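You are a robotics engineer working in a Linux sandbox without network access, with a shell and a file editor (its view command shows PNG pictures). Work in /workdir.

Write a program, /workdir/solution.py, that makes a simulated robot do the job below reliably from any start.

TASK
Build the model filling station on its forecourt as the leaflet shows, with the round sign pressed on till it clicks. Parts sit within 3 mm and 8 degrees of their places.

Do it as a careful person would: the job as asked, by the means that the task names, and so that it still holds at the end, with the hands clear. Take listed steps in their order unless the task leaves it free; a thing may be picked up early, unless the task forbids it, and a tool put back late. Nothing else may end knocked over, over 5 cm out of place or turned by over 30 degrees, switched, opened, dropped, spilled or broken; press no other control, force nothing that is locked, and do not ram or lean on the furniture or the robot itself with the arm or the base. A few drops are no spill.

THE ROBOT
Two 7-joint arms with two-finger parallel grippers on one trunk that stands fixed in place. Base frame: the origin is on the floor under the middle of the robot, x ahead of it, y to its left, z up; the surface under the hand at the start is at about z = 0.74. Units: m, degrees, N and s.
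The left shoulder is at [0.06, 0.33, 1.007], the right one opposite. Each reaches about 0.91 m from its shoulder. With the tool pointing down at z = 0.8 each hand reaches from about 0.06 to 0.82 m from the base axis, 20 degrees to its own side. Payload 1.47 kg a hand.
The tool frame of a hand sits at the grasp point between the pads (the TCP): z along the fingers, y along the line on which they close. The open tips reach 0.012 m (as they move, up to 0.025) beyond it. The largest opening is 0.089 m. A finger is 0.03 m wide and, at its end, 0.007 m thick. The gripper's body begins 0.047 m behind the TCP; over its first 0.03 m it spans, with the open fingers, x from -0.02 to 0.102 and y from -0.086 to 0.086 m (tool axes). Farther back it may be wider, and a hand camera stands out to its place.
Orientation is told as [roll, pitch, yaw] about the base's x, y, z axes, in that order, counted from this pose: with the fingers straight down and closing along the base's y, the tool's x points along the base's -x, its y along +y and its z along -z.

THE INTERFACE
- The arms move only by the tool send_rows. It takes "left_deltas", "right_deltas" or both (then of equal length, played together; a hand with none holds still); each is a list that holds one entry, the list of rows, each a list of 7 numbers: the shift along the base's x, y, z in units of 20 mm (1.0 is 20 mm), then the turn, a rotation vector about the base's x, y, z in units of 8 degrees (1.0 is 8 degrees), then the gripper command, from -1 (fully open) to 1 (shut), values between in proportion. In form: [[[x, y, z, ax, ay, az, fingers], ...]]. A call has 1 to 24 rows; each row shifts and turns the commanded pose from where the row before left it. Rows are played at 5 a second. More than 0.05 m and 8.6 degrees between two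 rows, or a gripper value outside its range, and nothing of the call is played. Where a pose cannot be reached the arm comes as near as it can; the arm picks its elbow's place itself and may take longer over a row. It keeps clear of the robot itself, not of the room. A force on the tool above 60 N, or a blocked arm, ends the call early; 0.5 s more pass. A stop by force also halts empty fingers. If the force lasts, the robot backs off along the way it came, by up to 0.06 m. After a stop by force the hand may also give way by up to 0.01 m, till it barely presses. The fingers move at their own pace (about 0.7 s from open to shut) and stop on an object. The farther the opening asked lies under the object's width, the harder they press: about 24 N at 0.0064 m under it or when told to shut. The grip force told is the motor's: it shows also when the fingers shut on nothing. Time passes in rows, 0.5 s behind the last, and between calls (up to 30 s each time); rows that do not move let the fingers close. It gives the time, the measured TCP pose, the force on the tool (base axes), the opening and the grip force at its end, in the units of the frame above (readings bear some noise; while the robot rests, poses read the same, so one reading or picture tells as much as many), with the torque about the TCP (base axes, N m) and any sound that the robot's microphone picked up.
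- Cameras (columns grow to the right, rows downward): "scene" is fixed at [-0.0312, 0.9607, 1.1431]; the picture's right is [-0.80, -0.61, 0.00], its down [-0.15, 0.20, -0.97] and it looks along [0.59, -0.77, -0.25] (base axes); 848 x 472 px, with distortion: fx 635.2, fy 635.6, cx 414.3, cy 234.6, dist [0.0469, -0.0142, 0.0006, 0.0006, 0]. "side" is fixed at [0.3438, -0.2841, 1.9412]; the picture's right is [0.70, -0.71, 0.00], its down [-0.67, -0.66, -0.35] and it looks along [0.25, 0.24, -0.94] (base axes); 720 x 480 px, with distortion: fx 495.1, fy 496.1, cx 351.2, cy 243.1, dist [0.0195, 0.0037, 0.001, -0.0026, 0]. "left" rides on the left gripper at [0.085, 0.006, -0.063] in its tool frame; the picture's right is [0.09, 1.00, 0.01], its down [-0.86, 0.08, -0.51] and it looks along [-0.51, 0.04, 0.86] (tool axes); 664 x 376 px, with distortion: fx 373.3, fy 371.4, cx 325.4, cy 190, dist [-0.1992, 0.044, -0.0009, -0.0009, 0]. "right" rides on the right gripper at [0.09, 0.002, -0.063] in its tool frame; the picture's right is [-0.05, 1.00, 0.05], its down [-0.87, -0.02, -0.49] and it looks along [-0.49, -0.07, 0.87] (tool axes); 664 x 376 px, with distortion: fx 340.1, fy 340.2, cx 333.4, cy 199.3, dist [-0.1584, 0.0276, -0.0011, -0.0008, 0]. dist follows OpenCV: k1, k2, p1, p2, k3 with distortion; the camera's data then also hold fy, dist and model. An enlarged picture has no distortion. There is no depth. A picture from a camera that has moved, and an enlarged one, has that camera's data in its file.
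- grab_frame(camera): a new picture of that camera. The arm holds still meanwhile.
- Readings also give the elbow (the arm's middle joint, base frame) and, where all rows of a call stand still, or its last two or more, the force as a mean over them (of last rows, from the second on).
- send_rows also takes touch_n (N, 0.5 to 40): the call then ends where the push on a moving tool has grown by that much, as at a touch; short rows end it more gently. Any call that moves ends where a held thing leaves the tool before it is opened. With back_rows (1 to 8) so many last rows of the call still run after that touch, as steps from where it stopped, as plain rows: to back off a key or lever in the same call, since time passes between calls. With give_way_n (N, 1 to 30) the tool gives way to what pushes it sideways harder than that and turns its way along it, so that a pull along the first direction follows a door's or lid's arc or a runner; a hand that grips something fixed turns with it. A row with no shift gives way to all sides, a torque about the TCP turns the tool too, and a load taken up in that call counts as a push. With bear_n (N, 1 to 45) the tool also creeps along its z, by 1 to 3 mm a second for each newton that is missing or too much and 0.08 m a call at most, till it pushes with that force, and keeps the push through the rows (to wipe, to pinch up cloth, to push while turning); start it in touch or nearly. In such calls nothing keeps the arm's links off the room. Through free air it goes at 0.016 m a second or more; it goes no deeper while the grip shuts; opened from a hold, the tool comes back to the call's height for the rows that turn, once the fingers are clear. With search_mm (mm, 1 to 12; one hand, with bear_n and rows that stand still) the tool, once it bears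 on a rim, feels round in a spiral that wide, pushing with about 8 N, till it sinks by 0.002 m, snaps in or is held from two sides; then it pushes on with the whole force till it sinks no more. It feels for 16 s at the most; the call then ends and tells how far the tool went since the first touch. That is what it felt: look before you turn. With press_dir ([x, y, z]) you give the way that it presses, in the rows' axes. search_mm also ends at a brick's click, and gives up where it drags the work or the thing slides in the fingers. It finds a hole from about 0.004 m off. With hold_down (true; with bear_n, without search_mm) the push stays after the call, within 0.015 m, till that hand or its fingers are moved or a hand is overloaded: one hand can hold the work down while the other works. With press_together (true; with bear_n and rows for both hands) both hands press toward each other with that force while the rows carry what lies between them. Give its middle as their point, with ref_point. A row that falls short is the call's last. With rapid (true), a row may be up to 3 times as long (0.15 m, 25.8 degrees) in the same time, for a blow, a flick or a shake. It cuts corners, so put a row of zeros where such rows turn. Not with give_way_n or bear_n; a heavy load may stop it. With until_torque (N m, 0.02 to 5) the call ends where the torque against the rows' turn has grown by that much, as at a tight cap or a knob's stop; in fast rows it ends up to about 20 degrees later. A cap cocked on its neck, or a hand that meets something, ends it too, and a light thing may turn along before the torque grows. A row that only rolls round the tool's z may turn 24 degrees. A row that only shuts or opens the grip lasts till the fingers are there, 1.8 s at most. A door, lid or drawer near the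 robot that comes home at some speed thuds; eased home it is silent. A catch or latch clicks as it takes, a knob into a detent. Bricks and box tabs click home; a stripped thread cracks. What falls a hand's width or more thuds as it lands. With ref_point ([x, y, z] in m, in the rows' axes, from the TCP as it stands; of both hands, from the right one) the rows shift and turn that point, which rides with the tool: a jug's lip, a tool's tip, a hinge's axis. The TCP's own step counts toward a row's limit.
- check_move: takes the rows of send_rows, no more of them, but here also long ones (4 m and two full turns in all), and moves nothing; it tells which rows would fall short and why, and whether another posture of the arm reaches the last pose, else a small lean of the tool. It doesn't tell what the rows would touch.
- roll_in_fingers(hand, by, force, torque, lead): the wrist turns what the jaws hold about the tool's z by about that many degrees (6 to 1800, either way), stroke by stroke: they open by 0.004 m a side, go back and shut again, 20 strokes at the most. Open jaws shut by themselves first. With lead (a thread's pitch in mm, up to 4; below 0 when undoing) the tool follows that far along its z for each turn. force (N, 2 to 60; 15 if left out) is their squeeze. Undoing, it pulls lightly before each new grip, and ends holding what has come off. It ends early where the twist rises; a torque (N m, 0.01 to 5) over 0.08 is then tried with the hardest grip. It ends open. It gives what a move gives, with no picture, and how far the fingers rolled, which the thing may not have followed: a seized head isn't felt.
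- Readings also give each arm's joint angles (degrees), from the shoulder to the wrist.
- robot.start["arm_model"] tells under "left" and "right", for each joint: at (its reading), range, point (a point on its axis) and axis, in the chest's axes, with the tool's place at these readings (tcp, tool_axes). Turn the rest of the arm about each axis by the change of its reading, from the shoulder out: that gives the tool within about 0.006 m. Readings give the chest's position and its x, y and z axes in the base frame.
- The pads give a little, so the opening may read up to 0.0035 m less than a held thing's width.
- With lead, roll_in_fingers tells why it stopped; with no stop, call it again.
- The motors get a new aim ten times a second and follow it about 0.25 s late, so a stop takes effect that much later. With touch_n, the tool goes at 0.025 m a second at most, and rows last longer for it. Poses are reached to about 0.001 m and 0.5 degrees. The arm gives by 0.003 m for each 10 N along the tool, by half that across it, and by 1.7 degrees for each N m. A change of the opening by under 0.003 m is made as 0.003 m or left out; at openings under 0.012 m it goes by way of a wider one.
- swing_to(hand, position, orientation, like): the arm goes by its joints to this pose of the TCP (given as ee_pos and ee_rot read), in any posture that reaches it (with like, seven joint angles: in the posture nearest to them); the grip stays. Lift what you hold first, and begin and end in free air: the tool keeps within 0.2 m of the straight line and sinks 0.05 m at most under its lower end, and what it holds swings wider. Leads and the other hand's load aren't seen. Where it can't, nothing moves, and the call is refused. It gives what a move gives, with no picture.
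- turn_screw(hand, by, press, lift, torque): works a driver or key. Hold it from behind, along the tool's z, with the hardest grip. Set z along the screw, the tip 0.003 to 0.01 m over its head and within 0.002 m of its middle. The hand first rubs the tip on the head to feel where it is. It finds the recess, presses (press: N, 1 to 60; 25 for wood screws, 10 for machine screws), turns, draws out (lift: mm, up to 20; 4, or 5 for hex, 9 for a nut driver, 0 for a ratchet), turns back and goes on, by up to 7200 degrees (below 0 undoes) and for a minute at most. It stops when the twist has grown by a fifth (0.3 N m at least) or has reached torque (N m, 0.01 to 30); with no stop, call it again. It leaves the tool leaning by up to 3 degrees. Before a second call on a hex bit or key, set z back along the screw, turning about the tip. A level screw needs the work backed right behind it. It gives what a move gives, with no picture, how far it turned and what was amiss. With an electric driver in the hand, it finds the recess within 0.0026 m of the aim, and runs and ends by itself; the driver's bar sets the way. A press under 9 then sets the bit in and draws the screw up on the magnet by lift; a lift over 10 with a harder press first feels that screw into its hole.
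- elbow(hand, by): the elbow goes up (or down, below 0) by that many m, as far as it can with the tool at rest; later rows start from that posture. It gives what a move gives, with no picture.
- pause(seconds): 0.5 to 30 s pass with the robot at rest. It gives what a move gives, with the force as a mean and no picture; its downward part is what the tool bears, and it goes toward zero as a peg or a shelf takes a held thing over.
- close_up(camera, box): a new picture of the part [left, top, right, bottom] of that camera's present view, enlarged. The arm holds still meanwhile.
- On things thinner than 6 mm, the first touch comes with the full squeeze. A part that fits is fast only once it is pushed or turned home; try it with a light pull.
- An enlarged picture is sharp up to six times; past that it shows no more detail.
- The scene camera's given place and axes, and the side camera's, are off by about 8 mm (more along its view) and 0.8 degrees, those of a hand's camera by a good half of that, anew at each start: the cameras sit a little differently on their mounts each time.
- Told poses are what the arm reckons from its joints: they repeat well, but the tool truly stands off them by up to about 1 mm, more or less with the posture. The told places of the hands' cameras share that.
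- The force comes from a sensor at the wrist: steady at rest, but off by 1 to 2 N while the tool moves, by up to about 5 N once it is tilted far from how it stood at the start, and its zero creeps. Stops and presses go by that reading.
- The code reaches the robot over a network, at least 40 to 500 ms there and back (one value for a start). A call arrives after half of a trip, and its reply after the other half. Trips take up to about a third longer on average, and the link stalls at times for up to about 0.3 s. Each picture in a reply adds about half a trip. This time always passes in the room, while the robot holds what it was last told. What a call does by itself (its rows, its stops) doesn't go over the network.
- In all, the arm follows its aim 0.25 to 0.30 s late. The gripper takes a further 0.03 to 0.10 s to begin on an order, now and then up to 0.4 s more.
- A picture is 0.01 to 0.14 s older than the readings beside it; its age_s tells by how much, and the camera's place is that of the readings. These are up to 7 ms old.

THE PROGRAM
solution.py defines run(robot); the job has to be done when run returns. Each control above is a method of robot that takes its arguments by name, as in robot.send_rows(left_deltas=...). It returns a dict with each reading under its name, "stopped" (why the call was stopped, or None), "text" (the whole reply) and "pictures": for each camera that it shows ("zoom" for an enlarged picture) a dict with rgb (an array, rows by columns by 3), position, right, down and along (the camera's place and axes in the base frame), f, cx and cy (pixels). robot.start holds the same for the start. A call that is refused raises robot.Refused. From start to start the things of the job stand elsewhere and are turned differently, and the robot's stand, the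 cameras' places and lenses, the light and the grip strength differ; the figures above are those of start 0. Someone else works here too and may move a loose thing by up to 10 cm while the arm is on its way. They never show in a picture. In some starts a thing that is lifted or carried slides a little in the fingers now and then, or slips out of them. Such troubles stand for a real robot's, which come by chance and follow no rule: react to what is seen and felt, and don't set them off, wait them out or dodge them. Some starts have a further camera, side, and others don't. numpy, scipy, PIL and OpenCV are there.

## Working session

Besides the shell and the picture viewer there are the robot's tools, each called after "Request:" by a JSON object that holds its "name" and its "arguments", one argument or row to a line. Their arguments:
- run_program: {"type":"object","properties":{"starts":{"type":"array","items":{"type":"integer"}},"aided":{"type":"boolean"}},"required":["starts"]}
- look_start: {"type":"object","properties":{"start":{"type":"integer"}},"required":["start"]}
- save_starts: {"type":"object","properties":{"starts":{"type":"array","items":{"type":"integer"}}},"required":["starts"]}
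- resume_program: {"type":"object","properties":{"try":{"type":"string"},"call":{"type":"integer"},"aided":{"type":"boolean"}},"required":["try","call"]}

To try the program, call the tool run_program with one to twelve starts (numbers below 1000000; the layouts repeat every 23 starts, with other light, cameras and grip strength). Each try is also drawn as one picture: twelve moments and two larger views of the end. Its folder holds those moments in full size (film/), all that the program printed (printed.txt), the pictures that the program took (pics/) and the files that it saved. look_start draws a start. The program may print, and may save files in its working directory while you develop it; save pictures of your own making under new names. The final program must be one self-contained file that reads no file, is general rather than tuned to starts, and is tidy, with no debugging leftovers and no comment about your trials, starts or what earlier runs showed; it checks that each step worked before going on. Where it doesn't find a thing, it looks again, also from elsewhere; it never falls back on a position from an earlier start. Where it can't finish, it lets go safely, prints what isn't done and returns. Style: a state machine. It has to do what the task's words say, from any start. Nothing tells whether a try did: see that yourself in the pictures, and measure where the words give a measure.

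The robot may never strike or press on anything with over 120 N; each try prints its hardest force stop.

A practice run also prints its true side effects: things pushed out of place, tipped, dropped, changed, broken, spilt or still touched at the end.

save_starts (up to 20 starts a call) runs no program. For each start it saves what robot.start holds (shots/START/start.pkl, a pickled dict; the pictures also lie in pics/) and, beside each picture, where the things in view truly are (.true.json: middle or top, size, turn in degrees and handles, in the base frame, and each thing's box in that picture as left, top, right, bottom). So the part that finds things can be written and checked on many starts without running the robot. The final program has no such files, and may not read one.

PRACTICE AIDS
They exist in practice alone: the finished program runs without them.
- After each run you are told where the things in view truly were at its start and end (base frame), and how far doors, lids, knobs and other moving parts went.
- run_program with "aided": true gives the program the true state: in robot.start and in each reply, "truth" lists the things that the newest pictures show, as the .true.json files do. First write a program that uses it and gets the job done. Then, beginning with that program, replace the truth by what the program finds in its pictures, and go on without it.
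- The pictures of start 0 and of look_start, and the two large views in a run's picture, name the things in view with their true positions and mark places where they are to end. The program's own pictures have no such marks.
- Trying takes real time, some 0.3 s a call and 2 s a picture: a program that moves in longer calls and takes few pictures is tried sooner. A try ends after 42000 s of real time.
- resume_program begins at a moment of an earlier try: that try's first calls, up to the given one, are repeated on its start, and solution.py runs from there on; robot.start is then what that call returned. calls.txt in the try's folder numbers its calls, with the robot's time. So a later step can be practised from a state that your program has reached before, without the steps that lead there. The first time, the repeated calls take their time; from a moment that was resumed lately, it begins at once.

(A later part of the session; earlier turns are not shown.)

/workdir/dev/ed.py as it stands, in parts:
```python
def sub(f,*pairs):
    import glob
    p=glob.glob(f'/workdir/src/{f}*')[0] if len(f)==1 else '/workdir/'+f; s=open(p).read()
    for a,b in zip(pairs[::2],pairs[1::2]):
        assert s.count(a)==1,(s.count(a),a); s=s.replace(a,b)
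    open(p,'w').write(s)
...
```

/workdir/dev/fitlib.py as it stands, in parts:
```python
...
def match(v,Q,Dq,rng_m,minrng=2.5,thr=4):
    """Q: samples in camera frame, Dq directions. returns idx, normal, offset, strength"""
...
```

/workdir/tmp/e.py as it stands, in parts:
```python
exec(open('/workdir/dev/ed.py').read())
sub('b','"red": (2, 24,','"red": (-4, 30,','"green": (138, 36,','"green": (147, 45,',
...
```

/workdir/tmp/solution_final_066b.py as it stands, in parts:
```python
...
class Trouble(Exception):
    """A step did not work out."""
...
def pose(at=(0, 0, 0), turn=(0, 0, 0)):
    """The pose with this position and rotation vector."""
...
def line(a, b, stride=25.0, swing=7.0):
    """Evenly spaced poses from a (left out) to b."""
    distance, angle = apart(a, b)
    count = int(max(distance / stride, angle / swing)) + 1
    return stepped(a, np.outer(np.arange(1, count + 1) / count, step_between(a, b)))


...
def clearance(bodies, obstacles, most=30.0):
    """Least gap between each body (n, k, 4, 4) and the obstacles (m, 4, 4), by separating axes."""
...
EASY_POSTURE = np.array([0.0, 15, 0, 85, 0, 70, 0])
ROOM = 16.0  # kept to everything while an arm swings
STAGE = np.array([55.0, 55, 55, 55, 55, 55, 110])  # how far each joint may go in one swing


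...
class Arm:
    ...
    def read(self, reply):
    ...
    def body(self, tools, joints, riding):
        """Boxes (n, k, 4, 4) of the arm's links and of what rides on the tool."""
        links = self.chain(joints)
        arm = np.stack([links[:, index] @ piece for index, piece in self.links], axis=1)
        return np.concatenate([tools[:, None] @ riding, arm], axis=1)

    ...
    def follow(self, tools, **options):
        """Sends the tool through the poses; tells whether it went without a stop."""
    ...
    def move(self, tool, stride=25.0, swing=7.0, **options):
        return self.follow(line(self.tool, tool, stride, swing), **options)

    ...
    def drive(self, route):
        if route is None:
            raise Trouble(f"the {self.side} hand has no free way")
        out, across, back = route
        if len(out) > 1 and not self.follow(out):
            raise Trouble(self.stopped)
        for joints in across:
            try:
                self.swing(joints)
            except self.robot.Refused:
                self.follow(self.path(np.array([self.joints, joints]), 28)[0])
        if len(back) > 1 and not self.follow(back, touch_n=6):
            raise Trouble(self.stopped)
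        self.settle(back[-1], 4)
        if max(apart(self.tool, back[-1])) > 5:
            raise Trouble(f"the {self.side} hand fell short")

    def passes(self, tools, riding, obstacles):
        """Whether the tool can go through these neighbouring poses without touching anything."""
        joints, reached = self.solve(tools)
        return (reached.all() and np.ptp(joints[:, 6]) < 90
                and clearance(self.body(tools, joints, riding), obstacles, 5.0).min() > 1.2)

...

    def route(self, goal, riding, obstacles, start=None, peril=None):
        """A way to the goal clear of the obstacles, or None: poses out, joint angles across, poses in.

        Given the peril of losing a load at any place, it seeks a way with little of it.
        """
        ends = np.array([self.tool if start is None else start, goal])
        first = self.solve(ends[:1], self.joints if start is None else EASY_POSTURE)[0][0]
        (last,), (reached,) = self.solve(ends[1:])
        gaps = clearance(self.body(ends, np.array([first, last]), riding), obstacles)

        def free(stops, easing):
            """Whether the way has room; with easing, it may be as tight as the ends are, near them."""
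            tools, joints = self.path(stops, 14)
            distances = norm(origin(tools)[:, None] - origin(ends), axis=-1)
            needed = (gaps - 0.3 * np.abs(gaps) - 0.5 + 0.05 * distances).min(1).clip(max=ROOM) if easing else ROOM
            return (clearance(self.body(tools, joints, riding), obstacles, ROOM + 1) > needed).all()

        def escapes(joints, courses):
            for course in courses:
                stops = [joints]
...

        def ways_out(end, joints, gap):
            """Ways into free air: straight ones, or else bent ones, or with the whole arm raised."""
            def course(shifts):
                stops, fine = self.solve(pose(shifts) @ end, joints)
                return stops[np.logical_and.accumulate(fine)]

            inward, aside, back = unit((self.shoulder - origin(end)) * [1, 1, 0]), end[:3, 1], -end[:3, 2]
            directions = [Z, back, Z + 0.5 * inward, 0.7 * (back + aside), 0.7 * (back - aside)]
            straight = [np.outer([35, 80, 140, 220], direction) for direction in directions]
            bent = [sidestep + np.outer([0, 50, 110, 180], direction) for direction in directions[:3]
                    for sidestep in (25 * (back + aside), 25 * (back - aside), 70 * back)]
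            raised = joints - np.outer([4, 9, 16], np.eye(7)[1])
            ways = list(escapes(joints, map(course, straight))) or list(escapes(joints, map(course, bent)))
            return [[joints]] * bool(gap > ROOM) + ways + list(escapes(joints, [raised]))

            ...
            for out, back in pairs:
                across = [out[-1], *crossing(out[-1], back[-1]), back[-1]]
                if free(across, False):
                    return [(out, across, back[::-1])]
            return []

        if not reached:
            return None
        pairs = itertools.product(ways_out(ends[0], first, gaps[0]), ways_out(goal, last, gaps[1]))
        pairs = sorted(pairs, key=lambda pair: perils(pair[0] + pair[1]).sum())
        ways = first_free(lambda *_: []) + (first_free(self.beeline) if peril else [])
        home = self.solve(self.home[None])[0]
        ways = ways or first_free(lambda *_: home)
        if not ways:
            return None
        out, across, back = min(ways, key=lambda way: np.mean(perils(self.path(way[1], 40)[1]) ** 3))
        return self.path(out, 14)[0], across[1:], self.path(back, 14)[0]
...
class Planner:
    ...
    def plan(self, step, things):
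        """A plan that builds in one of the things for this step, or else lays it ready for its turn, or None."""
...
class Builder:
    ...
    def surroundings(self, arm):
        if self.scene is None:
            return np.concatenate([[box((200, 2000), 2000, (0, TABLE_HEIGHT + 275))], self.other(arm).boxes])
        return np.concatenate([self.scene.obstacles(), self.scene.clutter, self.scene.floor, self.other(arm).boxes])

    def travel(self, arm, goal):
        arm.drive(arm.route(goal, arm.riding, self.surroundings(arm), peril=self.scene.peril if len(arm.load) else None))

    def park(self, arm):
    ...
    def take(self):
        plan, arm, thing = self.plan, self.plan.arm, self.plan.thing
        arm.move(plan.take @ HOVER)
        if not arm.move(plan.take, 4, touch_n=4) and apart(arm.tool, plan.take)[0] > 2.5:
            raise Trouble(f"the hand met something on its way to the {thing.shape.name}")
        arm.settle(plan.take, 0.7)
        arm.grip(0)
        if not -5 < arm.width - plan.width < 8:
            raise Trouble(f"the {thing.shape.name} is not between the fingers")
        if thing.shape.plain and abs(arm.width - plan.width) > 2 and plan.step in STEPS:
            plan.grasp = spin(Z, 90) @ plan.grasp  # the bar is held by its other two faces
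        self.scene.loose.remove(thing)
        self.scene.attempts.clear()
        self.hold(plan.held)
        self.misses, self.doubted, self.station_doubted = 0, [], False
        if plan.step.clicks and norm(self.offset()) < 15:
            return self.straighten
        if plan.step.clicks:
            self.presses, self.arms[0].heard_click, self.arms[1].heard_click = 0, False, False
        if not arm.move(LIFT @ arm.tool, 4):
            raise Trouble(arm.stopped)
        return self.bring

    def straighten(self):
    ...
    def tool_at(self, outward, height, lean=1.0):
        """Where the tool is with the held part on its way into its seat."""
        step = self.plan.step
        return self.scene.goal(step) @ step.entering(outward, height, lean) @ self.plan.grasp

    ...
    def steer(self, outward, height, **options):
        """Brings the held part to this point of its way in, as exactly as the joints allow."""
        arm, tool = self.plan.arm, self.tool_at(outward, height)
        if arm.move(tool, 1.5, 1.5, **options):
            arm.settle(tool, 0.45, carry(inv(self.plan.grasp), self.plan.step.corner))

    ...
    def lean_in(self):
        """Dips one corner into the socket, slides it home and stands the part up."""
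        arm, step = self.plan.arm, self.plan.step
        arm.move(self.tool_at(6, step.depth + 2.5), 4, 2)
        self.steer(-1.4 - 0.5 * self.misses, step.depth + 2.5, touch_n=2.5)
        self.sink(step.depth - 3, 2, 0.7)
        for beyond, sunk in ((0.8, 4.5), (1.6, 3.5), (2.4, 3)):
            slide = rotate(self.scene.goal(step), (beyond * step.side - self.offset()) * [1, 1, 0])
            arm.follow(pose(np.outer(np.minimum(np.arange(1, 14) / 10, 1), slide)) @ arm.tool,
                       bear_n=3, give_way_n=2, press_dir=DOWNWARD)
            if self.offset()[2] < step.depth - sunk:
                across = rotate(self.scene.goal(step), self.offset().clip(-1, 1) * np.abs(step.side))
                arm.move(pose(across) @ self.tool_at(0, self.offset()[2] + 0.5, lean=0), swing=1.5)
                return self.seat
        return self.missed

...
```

Request:
{"name": "resume_program", "arguments": {
  "try": "068_start1076",
  "call": 216,
  "aided": true
}}

```text
start 1076: the program ran to its end; ended at 400 s after 5 calls; force stops 0; side effects: fuelstop front is still touched; picture: runs/072_start1076/film.png
truly, at the start (base frame, m): shop front middle [0.49, -0.228, 0.793], turned -99.0 degrees; long shop wall middle [0.594, -0.243, 0.793], turned -99.0 degrees; short shop wall middle [0.556, -0.261, 0.793], turned -6.0 degrees; short shop wall middle [0.533, -0.173, 0.793], turned 150.0 degrees; shop roof middle [0.684, -0.234, 0.765], turned 29.0 degrees; red fuel pump middle [0.684, 0.273, 0.785], turned -103.0 degrees; green fuel pump middle [0.68, 0.229, 0.785], turned -81.0 degrees; canopy column middle [0.584, 0.213, 0.806], turned 174.0 degrees; canopy column middle [0.578, 0.292, 0.806], turned -99.0 degrees; station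 canopy middle [0.814, 0.337, 0.761], turned -176.0 degrees; sign pole middle [0.61, 0.357, 0.805], turned -91.0 degrees; model taxi middle [0.856, -0.265, 0.764], turned 109.0 degrees; round sign middle [0.624, 0.313, 0.762], turned 48.0 degrees; model filling station leaflet middle [0.453, 0.412, 0.88], turned 81.0 degrees; club t-shirt middle [0.383, 0.019, 0.784], its own corners (two of the hem, then the upper outer ends) [[0.401, 0.099, 0.749], [0.407, 0.016, 0.749], [0.285, 0.015, 0.75], [0.459, 0.068, 0.752]], the middle of its top edge [0.319, -0.065, 0.749], 17% lying open; blue project board middle [0.652, 0.013, 0.757], turned 81.0 degrees
truly, at the end (base frame, m): shop front middle [0.491, -0.228, 0.793], turned -99.0 degrees; long shop wall middle [0.615, 0.101, 0.799], turned 82.0 degrees; short shop wall middle [0.645, 0.148, 0.799], turned 82.0 degrees; short shop wall middle [0.631, 0.047, 0.799], turned -98.0 degrees; shop roof middle [0.684, -0.234, 0.765], turned 29.0 degrees; red fuel pump middle [0.684, 0.273, 0.785], turned -103.0 degrees; green fuel pump middle [0.68, 0.229, 0.785], turned -81.0 degrees; canopy column middle [0.584, 0.213, 0.806], turned 174.0 degrees; canopy column middle [0.578, 0.292, 0.806], turned -99.0 degrees; station canopy middle [0.814, 0.337, 0.761], turned -176.0 degrees; sign pole middle [0.61, 0.357, 0.805], turned -91.0 degrees; model taxi middle [0.856, -0.265, 0.764], turned 109.0 degrees; round sign middle [0.624, 0.313, 0.762], turned 48.0 degrees; club t-shirt middle [0.383, 0.019, 0.784], its own corners (two of the hem, then the upper outer ends) [[0.401, 0.099, 0.749], [0.407, 0.016, 0.749], [0.285, 0.015, 0.75], [0.459, 0.068, 0.752]], the middle of its top edge [0.319, -0.065, 0.749], 17% lying open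; blue project board middle [0.653, 0.013, 0.757], turned 81.0 degrees; plaster forecourt middle [0.682, 0.008, 0.765], turned 82.0 degrees
394.4 [0.49, -0.2294, 0.8413] 0.0081 [-0.8, 0.3, -0.2] stopped in row 4 (left hand): the force on the tool changed by as much as was asked; the commanded pose now lies on the row's line, as far along as the tool got
395.5 [0.489, -0.2289, 0.8493] 0.0081 [-0.8, 0.1, -0.9] None
397.1 [0.49, -0.2295, 0.8412] 0.0081 [-3.0, 2.5, 9.9] None
398.2 [0.4893, -0.2287, 0.8412] 0.0081 [-0.4, -0.3, -0.3] None
399.4 [0.4917, -0.229, 0.8412] 0.0081 [-1.2, 0.0, 0.0] stopped in row 2 (left hand): the force on the tool changed by as much as was asked; the commanded pose now lies on the row's line, as far along as the tool got
```

```bash
cd /workdir && cat dev/ed.py && python3 - <<'EOF'
exec(open('dev/ed.py').read())
sub('d', '''ROOM = 16.0  # kept to everything while an arm swings
''', '''ROOM = 16.0  # kept to everything while an arm swings
SLIDE = 20.0  # how far a carried part may sink in the fingers unnoticed
''',
'''        if len(out) > 1 and not self.follow(out):''', '''        if len(out) > 1 and not self.follow(out, touch_n=6):''',
'''    def route(self, goal, riding, obstacles, start=None, peril=None):''', '''    def route(self, goal, riding, obstacles, start=None, peril=None, slide=0.0):''',
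'''        Given the peril of losing a load at any place, it seeks a way with little of it.
''', '''        Given the peril of losing a load at any place, it seeks a way with little of it.
        The way across, which no touch stops, also has room for the load to slide down so far.
''',
'''            needed = (gaps - 0.3 * np.abs(gaps) - 0.5 + 0.05 * distances).min(1).clip(max=ROOM) if easing else ROOM
            return (clearance(self.body(tools, joints, riding), obstacles, ROOM + 1) > needed).all()
''', '''            needed = (gaps - 0.3 * np.abs(gaps) - 0.5 + 0.05 * distances).min(1).clip(max=ROOM) if easing else ROOM
            sunk = pose(-slide * Z) @ tools[:, None] @ (self.load if slide and not easing else NO_BOXES)
            boxes = np.concatenate([self.body(tools, joints, riding), sunk], axis=1)
            return (clearance(boxes, obstacles, ROOM + 1) > needed).all()
''',
'''        def ways_out(end, joints, gap):''', '''        def ways_out(end, joints):''',
'''[[joints]] * bool(gap > ROOM) + ways''', '''[[joints]] * bool(free([joints], False)) + ways''',
'''ways_out(ends[0], first, gaps[0]), ways_out(goal, last, gaps[1])''', '''ways_out(ends[0], first), ways_out(goal, last)''')
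sub('g', '''        arm.drive(arm.route(goal, arm.riding, self.surroundings(arm), peril=self.scene.peril if len(arm.load) else None))
''', '''        peril, slides = (self.scene.peril, (SLIDE, 0)) if len(arm.load) else (None, (0,))
        routes = (arm.route(goal, arm.riding, self.surroundings(arm), peril=peril, slide=slide) for slide in slides)
        arm.drive(next(filter(None, routes), None))
''',
'''        if not arm.move(LIFT @ arm.tool, 4):
            raise Trouble(arm.stopped)
        return self.bring
''', '''        return self.lift

    def lift(self):
        """Draws the part straight up; if there is room, so far that it comes free even if it slides in the fingers."""
        arm = self.plan.arm
        low, high = LIFT @ arm.tool, pose(SLIDE * Z) @ LIFT @ arm.tool
        if not arm.move(high if arm.passes(line(low, high, 7), arm.riding, self.surroundings(arm)) else low, 4):
            raise Trouble(arm.stopped)
        return self.bring
''',
'''        arm.move(self.tool_at(6, step.depth + 2.5), 4, 2)
        self.steer(''', '''        if not arm.move(self.tool_at(6, step.depth + 2.5), 4, 2, touch_n=6):
            return self.missed
        self.steer(''')
EOF
cat dev/build.py; ls dev; grep -n "peril" src/e_scene.py; sed -n '/def peril/,/return/p' src/e_scene.py
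```

```text
def sub(f,*pairs):
    import glob
    p=glob.glob(f'/workdir/src/{f}*')[0] if len(f)==1 else '/workdir/'+f; s=open(p).read()
    for a,b in zip(pairs[::2],pairs[1::2]):
        assert s.count(a)==1,(s.count(a),a); s=s.replace(a,b)
    open(p,'w').write(s)
def between(f,a,b,new):
    import glob
    p=glob.glob(f'/workdir/src/{f}*')[0] if len(f)==1 else '/workdir/'+f; s=open(p).read()
    assert s.count(a)==1,(s.count(a),a); i=s.index(a); j=s.index(b,i+1) if b else len(s)
    open(p,'w').write(s[:i]+new+s[j:])
"""build.py [final] [stop=expr] [resume=path]"""
import sys,glob,re
src=''.join(open(f).read() for f in sorted(glob.glob('/workdir/src/*.py')))
o=dict(a.split('=',1) if '=' in a else (a,1) for a in sys.argv[1:])
if 'final' not in o:
    g=open('/workdir/src/g_job.py').read()
    states=[n for n in re.findall(r'    def (\w+)\(self\):',g) if re.search(r'self\.%s\b(?!\()'%n,g) and '@property\n    def %s('%n not in g]
    src+=f"\nSTATES={states}\nRESUME={o.get('resume')!r}\nSTOP=lambda s,name:{o.get('stop','False')}\n"+open('/workdir/dev/hook.py').read()
    if 'extra' in o: src+=open(o['extra']).read()
open('/workdir/solution.py','w').write(src); compile(src,'s','exec'); print(len(src.splitlines()),'lines')
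bright.py
build.py
chk.py
colstat.py
conf.py
crops.py
dg.py
dr.py
ed.py
ev.py
exp1.py
fin.py
fitlib.py
fshow.py
hook.py
lg.sh
mc.py
mc2.py
mont.py
moved.py
off.py
ov.py
pb.py
pl.py
probe_base.py
rv.py
show.py
simscene.py
st.py
sum.sh
tr.py
truth.py
x_drop.py
148:    def peril(self, points):
    def peril(self, points):
        """How bad it is to lose a part at these points: by the fall, and by the distance from open ground."""
        points = carry(inv(self.table), points)
        return points[:, 2] + 2 * norm(points[:, :2] - points[:, :2].clip((-380, -200), (300, 110)), axis=1)
```

```bash
cd /workdir && python3 dev/build.py "stop=s.setbacks>8" && cat dev/hook.py && cat dev/x_drop.py
```

```text
2481 lines


# ============================ dev hooks
import pickle,time,traceback,os,sys
np.set_printoptions(suppress=True,linewidth=200)
LOG=open('log.txt','w'); SHOTS=[]; TRUTH={}; NOW=['',0,None]; T0=time.time()
def log(*a): print(*a,file=LOG,flush=True)
def r1(x,n=1): return np.round(x,n).tolist()
def pp(P): return f"{r1(origin(P))} {r1(Rotation.from_matrix(P[:3,:3]).as_euler('xyz',degrees=True))}"
class Spy:
    def __init__(s,r): s.r=r; s.start=r.start; s.Refused=r.Refused; s.t=0; s.truth(r.start)
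    def truth(s,rep):
        new=[t for t in rep.get('truth') or [] if 'size' in t]
        for t in new:
            same=[k for k in TRUTH if k[0]==t['name']]; cap=2 if t['name'] in('short shop wall','canopy column') else 1
            c=np.array(t['centre']); near=sorted(same,key=lambda k:norm(np.array(TRUTH[k]['centre'])-c))
            key=near[0] if near and (len(same)>=cap or norm(np.array(TRUTH[near[0]]['centre'])-c)<.011) else (t['name'],len(same))
            TRUTH[key]=t
    def __getattr__(s,n):
        def f(**k):
            try: rep=getattr(s.r,n)(**k)
            except s.Refused as e: log('   REFUSED',n,r1(k.get('like',0)),str(e)[:200]); raise
            NOW[1]+=1; s.t=rep.get('time_s',s.t); s.truth(rep); h='left' if 'left_deltas' in k or k.get('hand')=='left' else 'right'
            if n!='close_up':
                ex=[l for l in rep['text'].split('\n') if not l.startswith(('left_','right_','chest','time_s','stopped','truth','left joints','right joints')) and l.strip()]
                B=NOW[2]; off=''
                if B and B.plan and len(B.plan.arm.load) and B.plan.arm.side==h and NOW[0] not in('take','bring'):
                    B.plan.arm.read(rep); G=B.scene.goal(B.plan.step); off=f"off {r1(B.offset())} {r1(turn_of(inv(G)@B.carried))} F {r1(np.array(rep[h+'_force'])@G[:3,:3])}"
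                if NOW[0] in('press','drag'): off=f"off {r1(np.array(rep[h+'_ee_pos'])*1000)} F {rep[h+'_force']}"
                if n=='swing_to': off=f"dj {np.abs(np.array(rep[h+'_joint angles'])-k['like']).max():.0f} dp {1000*norm(np.array(rep[h+'_ee_pos'])-k['position']):.1f}"
                log(f"   #{NOW[1]} t{s.t} {n} {h[0]}",len(k.get(h+'_deltas',[[]])[0]),{a:b for a,b in k.items() if a.endswith('_n')} or '',off or f"F {rep[h+'_force']}",'w',round(rep[h+'_grip_width']*1000,1),(rep['stopped'] or '')[:110],str(ex)[:200] if ex else '')
            return rep
        return f
_vi=View.__init__
def vi(s,p,arm,depth):
    _vi(s,p,arm,depth); s.n=len(SHOTS); B=NOW[2]
    SHOTS.append(dict(p,rgb=cv2.imencode('.jpg',p['rgb'],[cv2.IMWRITE_JPEG_QUALITY,95,cv2.IMWRITE_JPEG_SAMPLING_FACTOR,cv2.IMWRITE_JPEG_SAMPLING_FACTOR_444])[1],side=arm.side,tool=arm.tool,width=arm.width,joints=arm.joints,tag=NOW[0],depth=depth,correction=arm.correction,offset=arm.offset,gains=arm.gains,call=NOW[1],truth=list(TRUTH.values())))
    log(f'   picture {s.n} {arm.side}')
View.__init__=vi
_loc=locate
def locate(shape,guess,views,slack,others,pivot=None):
    s,P=_loc(shape,guess,views,slack,others,pivot)
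    if NOW[0] in('approach','aim','check','inspect','press') or sys._getframe(1).f_code.co_name in('examine','relocate'):
        d=pose(carry(guess,shape.middle)[0]) if pivot is None else pivot; d=inv(d)@P@inv(guess)@d
        log(f'   locate {shape.name} {[v.n for v in views]} {s:.2f} {pp(d)}'); CALLS.append((NOW[0],shape.name,[st.shape.name for st in NOW[2].scene.built],guess,[(v.n,v.told) for v in views],slack,others,pivot,s,P))
    return s,P
_rec=reconcile
def reconcile(items,views):
    R=_rec(items,views); log('   reconcile',*[pp(inv(i[4])@P@inv(i[1])@i[4]) for i,P in zip(items,R)]); return R
CALLS=[]
_rev=Scene.review
def rev(s,views,wanted=()):
    old=list(s.loose); t0=time.time(); _rev(s,views,wanted)
    log(f'   review {time.time()-t0:.0f}s missing',[m.name for m in s.missing()],*[f'\n     {t.shape.name} {t.score:.2f} {pp(t.place)}' for t in s.loose if t not in old])
Scene.review=rev
def wrap(name):
    f=getattr(Builder,name)
    def g(s):
        NOW[0]=name; NOW[2]=s; log(f'== {name} call {NOW[1]} real {time.time()-T0:.0f}')
        if name in('choose','approach','bring','aim','press','inspect','recover','survey','drag'):
            rs=[a.robot for a in s.arms]; pl=s.planner; rb=s.robot; s.robot=None; s.planner=None
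            for a in s.arms: a.robot=None
            os.makedirs('st',exist_ok=True); dump((name,s,STEPS),f'st/{NOW[1]}.pkl')
            for a in s.arms: a.robot=rb
            s.robot=rb; s.planner=pl
        if STOP(s,name): return None
        try: nxt=f(s)
        except Exception as e:
            log('!!',repr(e))
            if not isinstance(e,(Trouble,s.robot.Refused)): log(traceback.format_exc()); print('BUG',traceback.format_exc()[-200:]); return None
            raise
        if name=='choose' and nxt==s.approach:
            p=s.plan; tl=lambda P:round(angle_between((P@p.grasp)[:3,2],-Z))
            log(f"   PLAN {p.step.shape.name} {p.arm.side} w{p.width} tilt {tl(p.thing.place)}/{tl(s.scene.goal(p.step))} {pp(p.grasp)} {'' if p.step in STEPS else 'STAGE'}")
        if name in('calibrate','survey'): log('   offsets',r1(s.arms[0].offset)); log('   cal',[pp(a.correction) for a in s.arms],pp(s.scene.station.place),'leaflet',pp(inv(s.scene.station.place)@s.scene.leaflet.place))
        return nxt
    g.__name__=name; setattr(Builder,name,g)
class Pk(pickle.Pickler):
    def persistent_id(s,o): return o.__name__ if isinstance(o,type) and o.__name__ in('Builder','Arm','Scene','Thing','Shape','Step','Plan') else None
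def flat(o,memo):
    if id(o) in memo: return memo[id(o)]
    n=type(o).__name__
    if n=='Step' and o in STEPS: return ('@step',STEPS.index(o))
    if n=='Shape': return ('@shape',o.name)
    if n in('Builder','Arm','Scene','Thing','Step','Plan'):
        r=memo[id(o)]={'@':n}; r.update({k:flat(v,memo) for k,v in vars(o).items() if k not in('optics','overview','close_views','unfold','first_views')})
        if n=='Arm': r['optics']={**o.optics,'rgb':np.zeros(o.optics['rgb'].shape[:2]+(0,))}
        return r
    if isinstance(o,list): return [flat(x,memo) for x in o]
    if isinstance(o,dict): return {'@':'dict','items':[(flat(k,memo),flat(v,memo)) for k,v in o.items()]}
    return o
def dump(x,f): pickle.dump((x[0],flat(x[1],{})),open(f,'wb'))
def unflat(o,memo):
    if isinstance(o,tuple) and len(o)==2 and isinstance(o[0],str) and o[0][0]=='@':
        return STEPS[o[1]] if o[0]=='@step' else {**{s.shape.name:s.shape for s in STEPS},'forecourt':forecourt(),'leaflet':leaflet()}[o[1]]
    if isinstance(o,list): return [unflat(x,memo) for x in o]
    if isinstance(o,dict) and '@' in o:
        if id(o) in memo: return memo[id(o)]
        if o['@']=='dict': return {unflat(k,memo):unflat(v,memo) for k,v in o['items']}
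        c=globals()[o['@']]; r=memo[id(o)]=c.__new__(c); r.__dict__.update({k:unflat(v,memo) for k,v in o.items() if k!='@'}); return r
    return o
def restore(f,robot=None,planner=True):
    name,o=pickle.load(open(f,'rb')); B=unflat(o,{}); B.robot=robot
    for a in B.arms: a.robot=robot
    for k,v in dict(station_doubted=False,presses=0,doubted=[]).items(): vars(B).setdefault(k,v)
    if not isinstance(B.doubted,list): B.doubted=[]
    vars(B).pop('clicked',0)
    for a in B.arms: vars(a).setdefault('heard_click',False); vars(a).setdefault('offset',0*Z); vars(a).setdefault('dazzled',False)
    vars(B.scene).setdefault('overlooked',[])
    if 'clutter' in vars(B.scene): B.scene.heaps=vars(B.scene).pop('clutter')[7:]
    B.scene.first_views=[]; vars(B.scene).setdefault('first_things',[]); vars(B).setdefault('mishap',None); vars(B.scene).setdefault("attempts",[]); B.overview=[]; B.scene.set_built(B.scene.built); B.planner=planner and Planner(B.arms,B.scene); return name,B
for _n in STATES: wrap(_n)
def run(robot):
    spy=Spy(robot); B=None
    try:
        if RESUME:
            name,B=restore(RESUME,spy); NOW[1]=int(os.path.basename(RESUME)[:-4]); B.unfold=getattr(B,name)
        else: B=Builder(spy)
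        B.run()
    except Exception: print(traceback.format_exc()[-900:]); log(traceback.format_exc())
    finally:
        pickle.dump((SHOTS,list(TRUTH.values()),CALLS,{k:v for k,v in robot.start.items() if k!='pictures'}|{'pictures':{h:robot.start['pictures'][h] for h in('left','right') if h in robot.start.get('pictures',{})}}),open('shots.pkl','wb'))
        if B and B.scene:
            F=B.scene.station.place; print('goals',*[f"{st.shape.name[:7]} {','.join('%.0f'%x for x in Thing(st.shape,F@st.goal).middle)};" for st in [STEPS[i] for i in (3,2,0,1,4,5,6,7,8,9,10,12,11)]],'F',r1(origin(F)))
        print(f'robot {spy.t:.0f} s real {time.time()-T0:.0f} s calls {NOW[1]} pics {len(SHOTS)} MB {__import__("resource").getrusage(0).ru_maxrss//1000}')

# practice bench: lets the part go on its way, to exercise the recovery
_tr=Builder.travel; DR=dict(plan=None,rng=None)
def _travel(s,arm,goal):
    if DR['rng'] is None and len(arm.load): DR['rng']=np.random.default_rng(int(abs(s.scene.station.place[0,3])*1000))
    if len(arm.load) and s.plan is not DR['plan'] and s.tries.get(s.plan.step,9)==1 and s.misses==0:
        DR['plan']=s.plan; rng=DR['rng']
        if rng.random()<DROP:
            out,across,back=arm.route(goal,arm.riding,s.surroundings(arm),peril=s.scene.peril)
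            j0=arm.solve(out[-1:],arm.joints)[0][0]
            T=np.concatenate([out,arm.path(np.array([j0,*across]),20)[0],back]); k=int(rng.integers(1,len(T)))
            arm.follow(T[:k])
            if s.plan.thing.shape.name in('roof','canopy','taxi') and rng.random()<TUMBLE:
                ax=X if s.plan.thing.shape.name=='taxi' else X
                for sg in (1,-1):
                    G=pose(25*Z)@arm.tool@spin(ax,sg*65); C=line(arm.tool,G,10)
                    if arm.passes(C,arm.riding,s.surroundings(arm)): arm.follow(C); T=np.array([G]*(k+3)); log('   tumble'); break
            log('   DROP',s.plan.thing.shape.name,k,len(T),pp(inv(s.scene.station.place)@s.carried))
            arm.command=1-2*(arm.width+5)/WIDE_OPEN; arm.follow(np.concatenate([T,T[-1:],T[-1:]])[k:k+3]); arm.command=1.0
            raise Trouble('dropped '+s.plan.thing.shape.name)
    _tr(s,arm,goal)
Builder.travel=_travel; DROP=0.7; TUMBLE=0.7
```

Request:
{"name": "run_program", "arguments": {
  "starts": [1076,1070,1065,1075],
  "aided": true
}}

```text
start 1076: the program ran to its end; ended at 1316 s after 696 calls; force stops 0; side effects: none; picture: runs/073_start1076/film.png
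truly, at the start (base frame, m): shop front middle [0.49, -0.228, 0.793], turned -99.0 degrees; long shop wall middle [0.594, -0.243, 0.793], turned -99.0 degrees; short shop wall middle [0.556, -0.261, 0.793], turned -6.0 degrees; short shop wall middle [0.533, -0.173, 0.793], turned 150.0 degrees; shop roof middle [0.684, -0.234, 0.765], turned 29.0 degrees; red fuel pump middle [0.684, 0.273, 0.785], turned -103.0 degrees; green fuel pump middle [0.68, 0.229, 0.785], turned -81.0 degrees; canopy column middle [0.584, 0.213, 0.806], turned 174.0 degrees; canopy column middle [0.578, 0.292, 0.806], turned -99.0 degrees; station canopy middle [0.814, 0.337, 0.761], turned -176.0 degrees; sign pole middle [0.61, 0.357, 0.805], turned -91.0 degrees; model taxi middle [0.856, -0.265, 0.764], turned 109.0 degrees; round sign middle [0.624, 0.313, 0.762], turned 48.0 degrees; model filling station leaflet middle [0.453, 0.412, 0.88], turned 81.0 degrees; club t-shirt middle [0.383, 0.019, 0.784], its own corners (two of the hem, then the upper outer ends) [[0.401, 0.099, 0.749], [0.407, 0.016, 0.749], [0.285, 0.015, 0.75], [0.459, 0.068, 0.752]], the middle of its top edge [0.319, -0.065, 0.749], 17% lying open; blue project board middle [0.652, 0.013, 0.757], turned 81.0 degrees
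truly, at the end (base frame, m): shop front middle [0.659, 0.094, 0.799], turned 81.0 degrees; long shop wall middle [0.615, 0.101, 0.799], turned 81.0 degrees; short shop wall middle [0.644, 0.148, 0.799], turned 82.0 degrees; short shop wall middle [0.629, 0.047, 0.799], turned -99.0 degrees; shop roof middle [0.637, 0.098, 0.843], turned -99.0 degrees; red fuel pump middle [0.685, -0.053, 0.797], turned -99.0 degrees; green fuel pump middle [0.691, -0.014, 0.797], turned -98.0 degrees; canopy column middle [0.697, 0.026, 0.812], turned 81.0 degrees; canopy column middle [0.679, -0.093, 0.812], turned 172.0 degrees; station canopy middle [0.688, -0.034, 0.863], turned 82.0 degrees; sign pole middle [0.761, 0.116, 0.809], turned -98.0 degrees; model taxi middle [0.742, -0.041, 0.786], turned 81.0 degrees; round sign middle [0.761, 0.116, 0.88], turned 82.0 degrees; model filling station leaflet middle [0.453, 0.412, 0.88], turned 81.0 degrees
lift: stopped in row 6 (right hand): the held thing left the tool; the commanded pose is now the measured one
The filling station is built.
goals shop fr 658,94,800; long wa 615,101,800; short w 629,47,800; short w 644,148,800; roof 637,98,843; red pum 685,-53,797; green p 691,-14,797; column 679,-93,812; column 697,26,812; canopy 688,-34,864; pole 761,115,809; taxi 741,-42,787; sign 761,115,880; F [681.7, 7.8, 771.5]
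robot 1316 s real 1897 s calls 696 pics 159 MB 726

start 1070: the program ran to its end; ended at 1546 s after 731 calls; force stops 0; side effects: none; picture: runs/073_start1070/film.png
truly, at the start (base frame, m): shop front middle [0.671, 0.288, 0.784], turned 92.0 degrees; long shop wall middle [0.776, 0.292, 0.784], turned 92.0 degrees; short shop wall middle [0.698, 0.332, 0.784], turned -179.0 degrees; short shop wall middle [0.702, 0.257, 0.784], turned 179.0 degrees; shop roof middle [0.553, 0.25, 0.756], turned 16.0 degrees; red fuel pump middle [0.705, -0.226, 0.776], turned 102.0 degrees; green fuel pump middle [0.68, -0.196, 0.776], turned -35.0 degrees; canopy column middle [0.773, -0.202, 0.797], turned -177.0 degrees; canopy column middle [0.772, -0.255, 0.797], turned 105.0 degrees; station canopy middle [0.525, -0.25, 0.752], turned -169.0 degrees; sign pole middle [0.786, -0.29, 0.796], turned 92.0 degrees; model taxi middle [0.347, 0.292, 0.755], turned 93.0 degrees; round sign middle [0.699, -0.309, 0.753], turned 90.0 degrees
truly, at the end (base frame, m): shop front middle [0.669, -0.056, 0.79], turned -88.0 degrees; long shop wall middle [0.713, -0.054, 0.79], turned 92.0 degrees; short shop wall middle [0.693, -0.106, 0.79], turned 92.0 degrees; short shop wall middle [0.69, -0.004, 0.79], turned -88.0 degrees; shop roof middle [0.692, -0.054, 0.834], turned 92.0 degrees; red fuel pump middle [0.616, 0.085, 0.788], turned -88.0 degrees; green fuel pump middle [0.617, 0.044, 0.788], turned 92.0 degrees; canopy column middle [0.615, 0.125, 0.803], turned -178.0 degrees; canopy column middle [0.619, 0.005, 0.803], turned -178.0 degrees; station canopy middle [0.617, 0.065, 0.854], turned -88.0 degrees; sign pole middle [0.573,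 -0.095, 0.8], turned 92.0 degrees; model taxi middle [0.563, 0.063, 0.777], turned -88.0 degrees; round sign middle [0.573, -0.095, 0.871], turned 92.0 degrees
bring: stopped in row 7 (right hand): the held thing left the tool; the commanded pose is now the measured one
bring: stopped (right hand): the held thing left the tool; the commanded pose is now the measured one
The filling station is built.
goals shop fr 669,-55,790; long wa 713,-54,790; short w 690,-4,790; short w 693,-106,790; roof 691,-55,833; red pum 617,85,788; green p 618,45,788; column 615,125,802; column 619,5,802; canopy 617,65,854; pole 573,-95,800; taxi 563,63,778; sign 573,-95,870; F [630.6, 25.5, 762.1]
robot 1545 s real 2106 s calls 731 pics 162 MB 726

start 1065: the program ran to its end; ended at 1562 s after 774 calls; force stops 0; side effects: none; picture: runs/073_start1065/film.png
truly, at the start (base frame, m): shop front middle [0.457, -0.324, 0.792], turned 77.0 degrees; long shop wall middle [0.577, -0.356, 0.792], turned 82.0 degrees; short shop wall middle [0.519, -0.388, 0.792], turned -8.0 degrees; short shop wall middle [0.51, -0.291, 0.792], turned -13.0 degrees; shop roof middle [0.663, -0.368, 0.763], turned 94.0 degrees; red fuel pump middle [0.634, 0.103, 0.783], turned 122.0 degrees; green fuel pump middle [0.661, 0.185, 0.783], turned 72.0 degrees; canopy column middle [0.552, 0.125, 0.804], turned -98.0 degrees; canopy column middle [0.585, 0.181, 0.804], turned 117.0 degrees; station canopy middle [0.765, 0.104, 0.76], turned 141.0 degrees; sign pole middle [0.568, 0.234, 0.804], turned -98.0 degrees; model taxi middle [0.75, -0.459, 0.766], turned 121.0 degrees; round sign middle [0.612, 0.217, 0.76], turned -114.0 degrees; club t-shirt middle [0.366, -0.093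, 0.783], its own corners (two of the hem, then the upper outer ends) [[0.384, -0.014, 0.748], [0.39, -0.096, 0.747], [0.268, -0.098, 0.749], [0.441, -0.045, 0.75]], the middle of its top edge [0.302, -0.178, 0.747], 17% lying open; blue project board middle [0.635, -0.1, 0.756], turned 82.0 degrees; plaster forecourt middle [0.665, -0.104, 0.764], turned 82.0 degrees
truly, at the end (base frame, m): shop front middle [0.641, -0.017, 0.798], turned 82.0 degrees; long shop wall middle [0.597, -0.011, 0.798], turned 82.0 degrees; short shop wall middle [0.627, 0.036, 0.798], turned 82.0 degrees; short shop wall middle [0.612, -0.064, 0.798], turned 82.0 degrees; shop roof middle [0.619, -0.013, 0.841], turned -98.0 degrees; red fuel pump middle [0.668, -0.165, 0.795], turned 82.0 degrees; green fuel pump middle [0.674, -0.125, 0.795], turned 81.0 degrees; canopy column middle [0.662, -0.204, 0.81], turned 81.0 degrees; canopy column middle [0.68, -0.085, 0.81], turned 172.0 degrees; station canopy middle [0.671, -0.144, 0.862], turned 81.0 degrees; sign pole middle [0.743, 0.005, 0.808], turned 82.0 degrees; model taxi middle [0.725, -0.153, 0.784], turned 82.0 degrees; round sign middle [0.743, 0.005, 0.878], turned 82.0 degrees; model filling station leaflet middle [0.435, 0.299, 0.878], turned 81.0 degrees
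The filling station is built.
goals shop fr 642,-17,798; long wa 598,-10,798; short w 612,-64,798; short w 627,37,798; roof 620,-14,841; red pum 668,-165,796; green p 674,-125,796; column 662,-204,810; column 680,-85,810; canopy 671,-145,862; pole 744,4,808; taxi 724,-153,786; sign 744,4,878; F [665.0, -103.4, 770.0]
robot 1562 s real 2150 s calls 774 pics 166 MB 715

start 1075: the program ran to its end; ended at 1404 s after 649 calls; force stops 0; side effects: none; picture: runs/073_start1075/film.png
truly, at the start (base frame, m): shop front middle [0.77, 0.29, 0.793], turned -91.0 degrees; long shop wall middle [0.665, 0.291, 0.793], turned -91.0 degrees; short shop wall middle [0.718, 0.331, 0.793], turned 179.0 degrees; short shop wall middle [0.717, 0.251, 0.793], turned 179.0 degrees; shop roof middle [0.537, 0.367, 0.764], turned -13.0 degrees; red fuel pump middle [0.652, -0.172, 0.784], turned -160.0 degrees; green fuel pump middle [0.651, -0.262, 0.784], turned 78.0 degrees; canopy column middle [0.733, -0.176, 0.805], turned -26.0 degrees; canopy column middle [0.755, -0.237, 0.805], turned 89.0 degrees; station canopy middle [0.502, -0.221, 0.761], turned 92.0 degrees; sign pole middle [0.771, -0.276, 0.805], turned 99.0 degrees; model taxi middle [0.433, 0.244, 0.764], turned 170.0 degrees; round sign middle [0.709, -0.218, 0.761], turned -140.0 degrees
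truly, at the end (base frame, m): shop front middle [0.647, -0.053, 0.799], turned -91.0 degrees; long shop wall middle [0.692, -0.053, 0.799], turned -90.0 degrees; short shop wall middle [0.67, -0.002, 0.799], turned 90.0 degrees; short shop wall middle [0.67, -0.104, 0.799], turned 90.0 degrees; shop roof middle [0.67, -0.054, 0.842], turned 90.0 degrees; red fuel pump middle [0.601, 0.09, 0.796], turned -91.0 degrees; green fuel pump middle [0.6, 0.05, 0.796], turned -91.0 degrees; canopy column middle [0.601, 0.13, 0.811], turned 0.0 degrees; canopy column middle [0.6, 0.01, 0.811], turned 180.0 degrees; station canopy middle [0.601, 0.07, 0.863], turned 90.0 degrees; sign pole middle [0.549, -0.088, 0.809], turned 90.0 degrees; model taxi middle [0.547, 0.071, 0.785], turned -91.0 degrees; round sign middle [0.549, -0.088, 0.879], turned 90.0 degrees
The filling station is built.
goals shop fr 647,-53,799; long wa 691,-53,799; short w 670,-2,799; short w 669,-104,799; roof 669,-53,842; red pum 601,90,796; green p 600,50,796; column 601,130,811; column 600,10,811; canopy 601,70,863; pole 549,-88,808; taxi 547,70,787; sign 549,-88,879; F [612.3, 29.5, 770.7]
robot 1404 s real 2029 s calls 649 pics 140 MB 735
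```

```bash
cd /workdir && python3 - <<'EOF'
import re,glob,numpy as np
for f in sorted(glob.glob('runs/0[4-7]*/log.txt')):
    L=open(f).read().split('\n'); st=None; out=[]
    best=None
    for l in L:
        if l.startswith('=='):
            if best and np.abs(best[2]).max()>7: out.append(best)
            st=l.split()[1]; call=l.split()[3]; best=None
        m=re.match(r'   locate (.*?) \[[\d, ]+\] ([\d.]+) (\[.*?\]) (\[.*\])',l)
        if m and st=='aim' and m[1]!='forecourt':
            sc=float(m[2]); d=np.array(eval(m[3])); r=eval(m[4])
            if best is None or sc>best[1]: best=(m[1],sc,d,r,call)
    for o in out: print(f[5:-8],o)
EOF
```

```text
043_start88 ('canopy', 0.73, array([-18.6,   0.1, -12.2]), [-0.0, -2.3, -0.0], '736')
044_start1016 ('shop front', 0.6, array([-5.1,  0.8, 12.7]), [0.1, 1.5, 0.1], '223')
045_start1019 ('long wall', 0.67, array([-1.5,  0.8,  8. ]), [-0.5, -0.2, -0.3], '194')
045_start1019 ('shop front', 0.57, array([-0.3,  0.5, 10.9]), [0.2, -0.1, 0.0], '244')
045_start1020 ('canopy', 0.76, array([-0.8,  0. ,  7.9]), [-0.1, 4.4, -0.1], '486')
046_start1024 ('green pump', 0.17, array([10.8,  0.5, -7. ]), [0.6, -2.1, -0.1], '610')
046_start1024 ('green pump', 0.15, array([-21.7,   0. ,  -2.6]), [0.1, 3.8, 0.2], '615')
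046_start1024 ('green pump', 0.19, array([  7.4,   0.5, -11.9]), [0.2, -7.0, -0.1], '619')
046_start1024 ('green pump', 0.26, array([ -6.7,  -0.1, -11.2]), [-0.2, 31.7, 0.0], '628')
046_start1024 ('green pump', 0.17, array([13.3,  0.5, -6.9]), [0.5, 5.0, 0.1], '664')
046_start1026 ('shop front', 0.45, array([-8.5,  0.9, -4.8]), [-0.2, 11.2, -0.1], '214')
049_start1027 ('long wall', 0.56, array([27.2, -0.1, -0.7]), [1.4, -0.4, 0.0], '481')
049_start1028 ('short wall', 0.22, array([ 8. ,  0.1, -5.9]), [0.2, -6.6, -0.2], '187')
049_start1028 ('short wall', 0.63, array([ -1. ,  -0.7, -16.4]), [0.3, -5.5, 0.4], '192')
049_start1028 ('short wall', 0.58, array([ 7.2,  0.2, -7.3]), [-0.1, -1.2, 0.5], '197')
049_start1029 ('red pump', 0.18, array([ 3.5, -0.1, 20.3]), [0.1, 15.2, 0.1], '503')
049_start1029 ('red pump', 0.23, array([-1.1,  0.6, 27.1]), [-0.1, -26.1, 0.1], '508')
049_start1030 ('short wall', 0.42, array([ 6.8, -0.2, 19.8]), [0.2, 15.8, 0.1], '225')
049_start1030 ('short wall', 0.45, array([ 6.1,  0.2, 14.9]), [-0.8, 3.2, -0.4], '250')
049_start1030 ('short wall', 0.39, array([ 6.5,  0.3, 19.6]), [-0.1, 7.5, 0.1], '296')
049_start1030 ('short wall', 0.39, array([-2.1,  0. , 14.6]), [-0.5, 1.5, -0.4], '310')
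050_start1027 ('short wall', 0.3, array([ -5.1,  -0.8, -23.3]), [-2.5, 13.0, -3.9], '188')
050_start1027 ('short wall', 0.27, array([15.6,  0.2,  2.9]), [-1.6, 29.7, -0.7], '226')
050_start1027 ('short wall', 0.47, array([14.6, -0.5,  2.8]), [0.2, 26.7, 0.4], '301')
050_start1027 ('short wall', 0.37, array([25.1,  0.1,  6.7]), [-1.1, 28.9, -0.3], '463')
050_start1029 ('green pump', 0.62, array([15.3, -1.6, 15.3]), [0.1, 3.1, -0.5], '462')
050_start1029 ('canopy', 0.82, array([10.5, -0.5,  1.6]), [-0.0, -0.9, -0.2], '672')
050_start1031 ('shop front', 0.71, array([16.6,  0. ,  5.1]), [-0.4, -1.0, 0.2], '382')
050_start1031 ('canopy', 0.66, array([-9.7,  0.8, -6.3]), [-0.4, 0.5, 0.3], '1360')
050_start1031 ('pole', 0.56, array([ 5.6,  0.2, 10.1]), [0.1, 0.5, 0.0], '1403')
052_start1033 ('column', 0.48, array([-8.5,  0.8, -2.5]), [-0.1, 14.7, 0.0], '409')
052_start1033 ('column', 0.49, array([-8.3,  0.2, -3.7]), [-0.2, -16.1, 0.0], '420')
052_start1033 ('column', 0.26, array([-8.4,  1. , -9.8]), [0.1, -1.9, 0.6], '428')
052_start1033 ('column', 0.08, array([10.6,  0. ,  8. ]), [-0.0, 0.1, -0.1], '470')
052_start1037 ('green pump', 0.31, array([16.2,  0.6, 15. ]), [-0.1, -9.3, -0.7], '453')
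061_start1055 ('shop front', 0.68, array([ 1.7,  0.2, 11. ]), [-0.1, -2.3, 0.1], '219')
064_start2412 ('long wall', 0.69, array([ 0.3,  0.8, 18.9]), [-0.1, -3.9, 0.1], '182')
065_start2412 ('taxi', 0.75, array([-0.1,  0.3, 22.9]), [0.3, -0.1, 0.1], '719')
073_start1065 ('shop front', 0.39, array([-0.2,  0.6, 10.8]), [0.3, -1.8, 0.1], '306')
```

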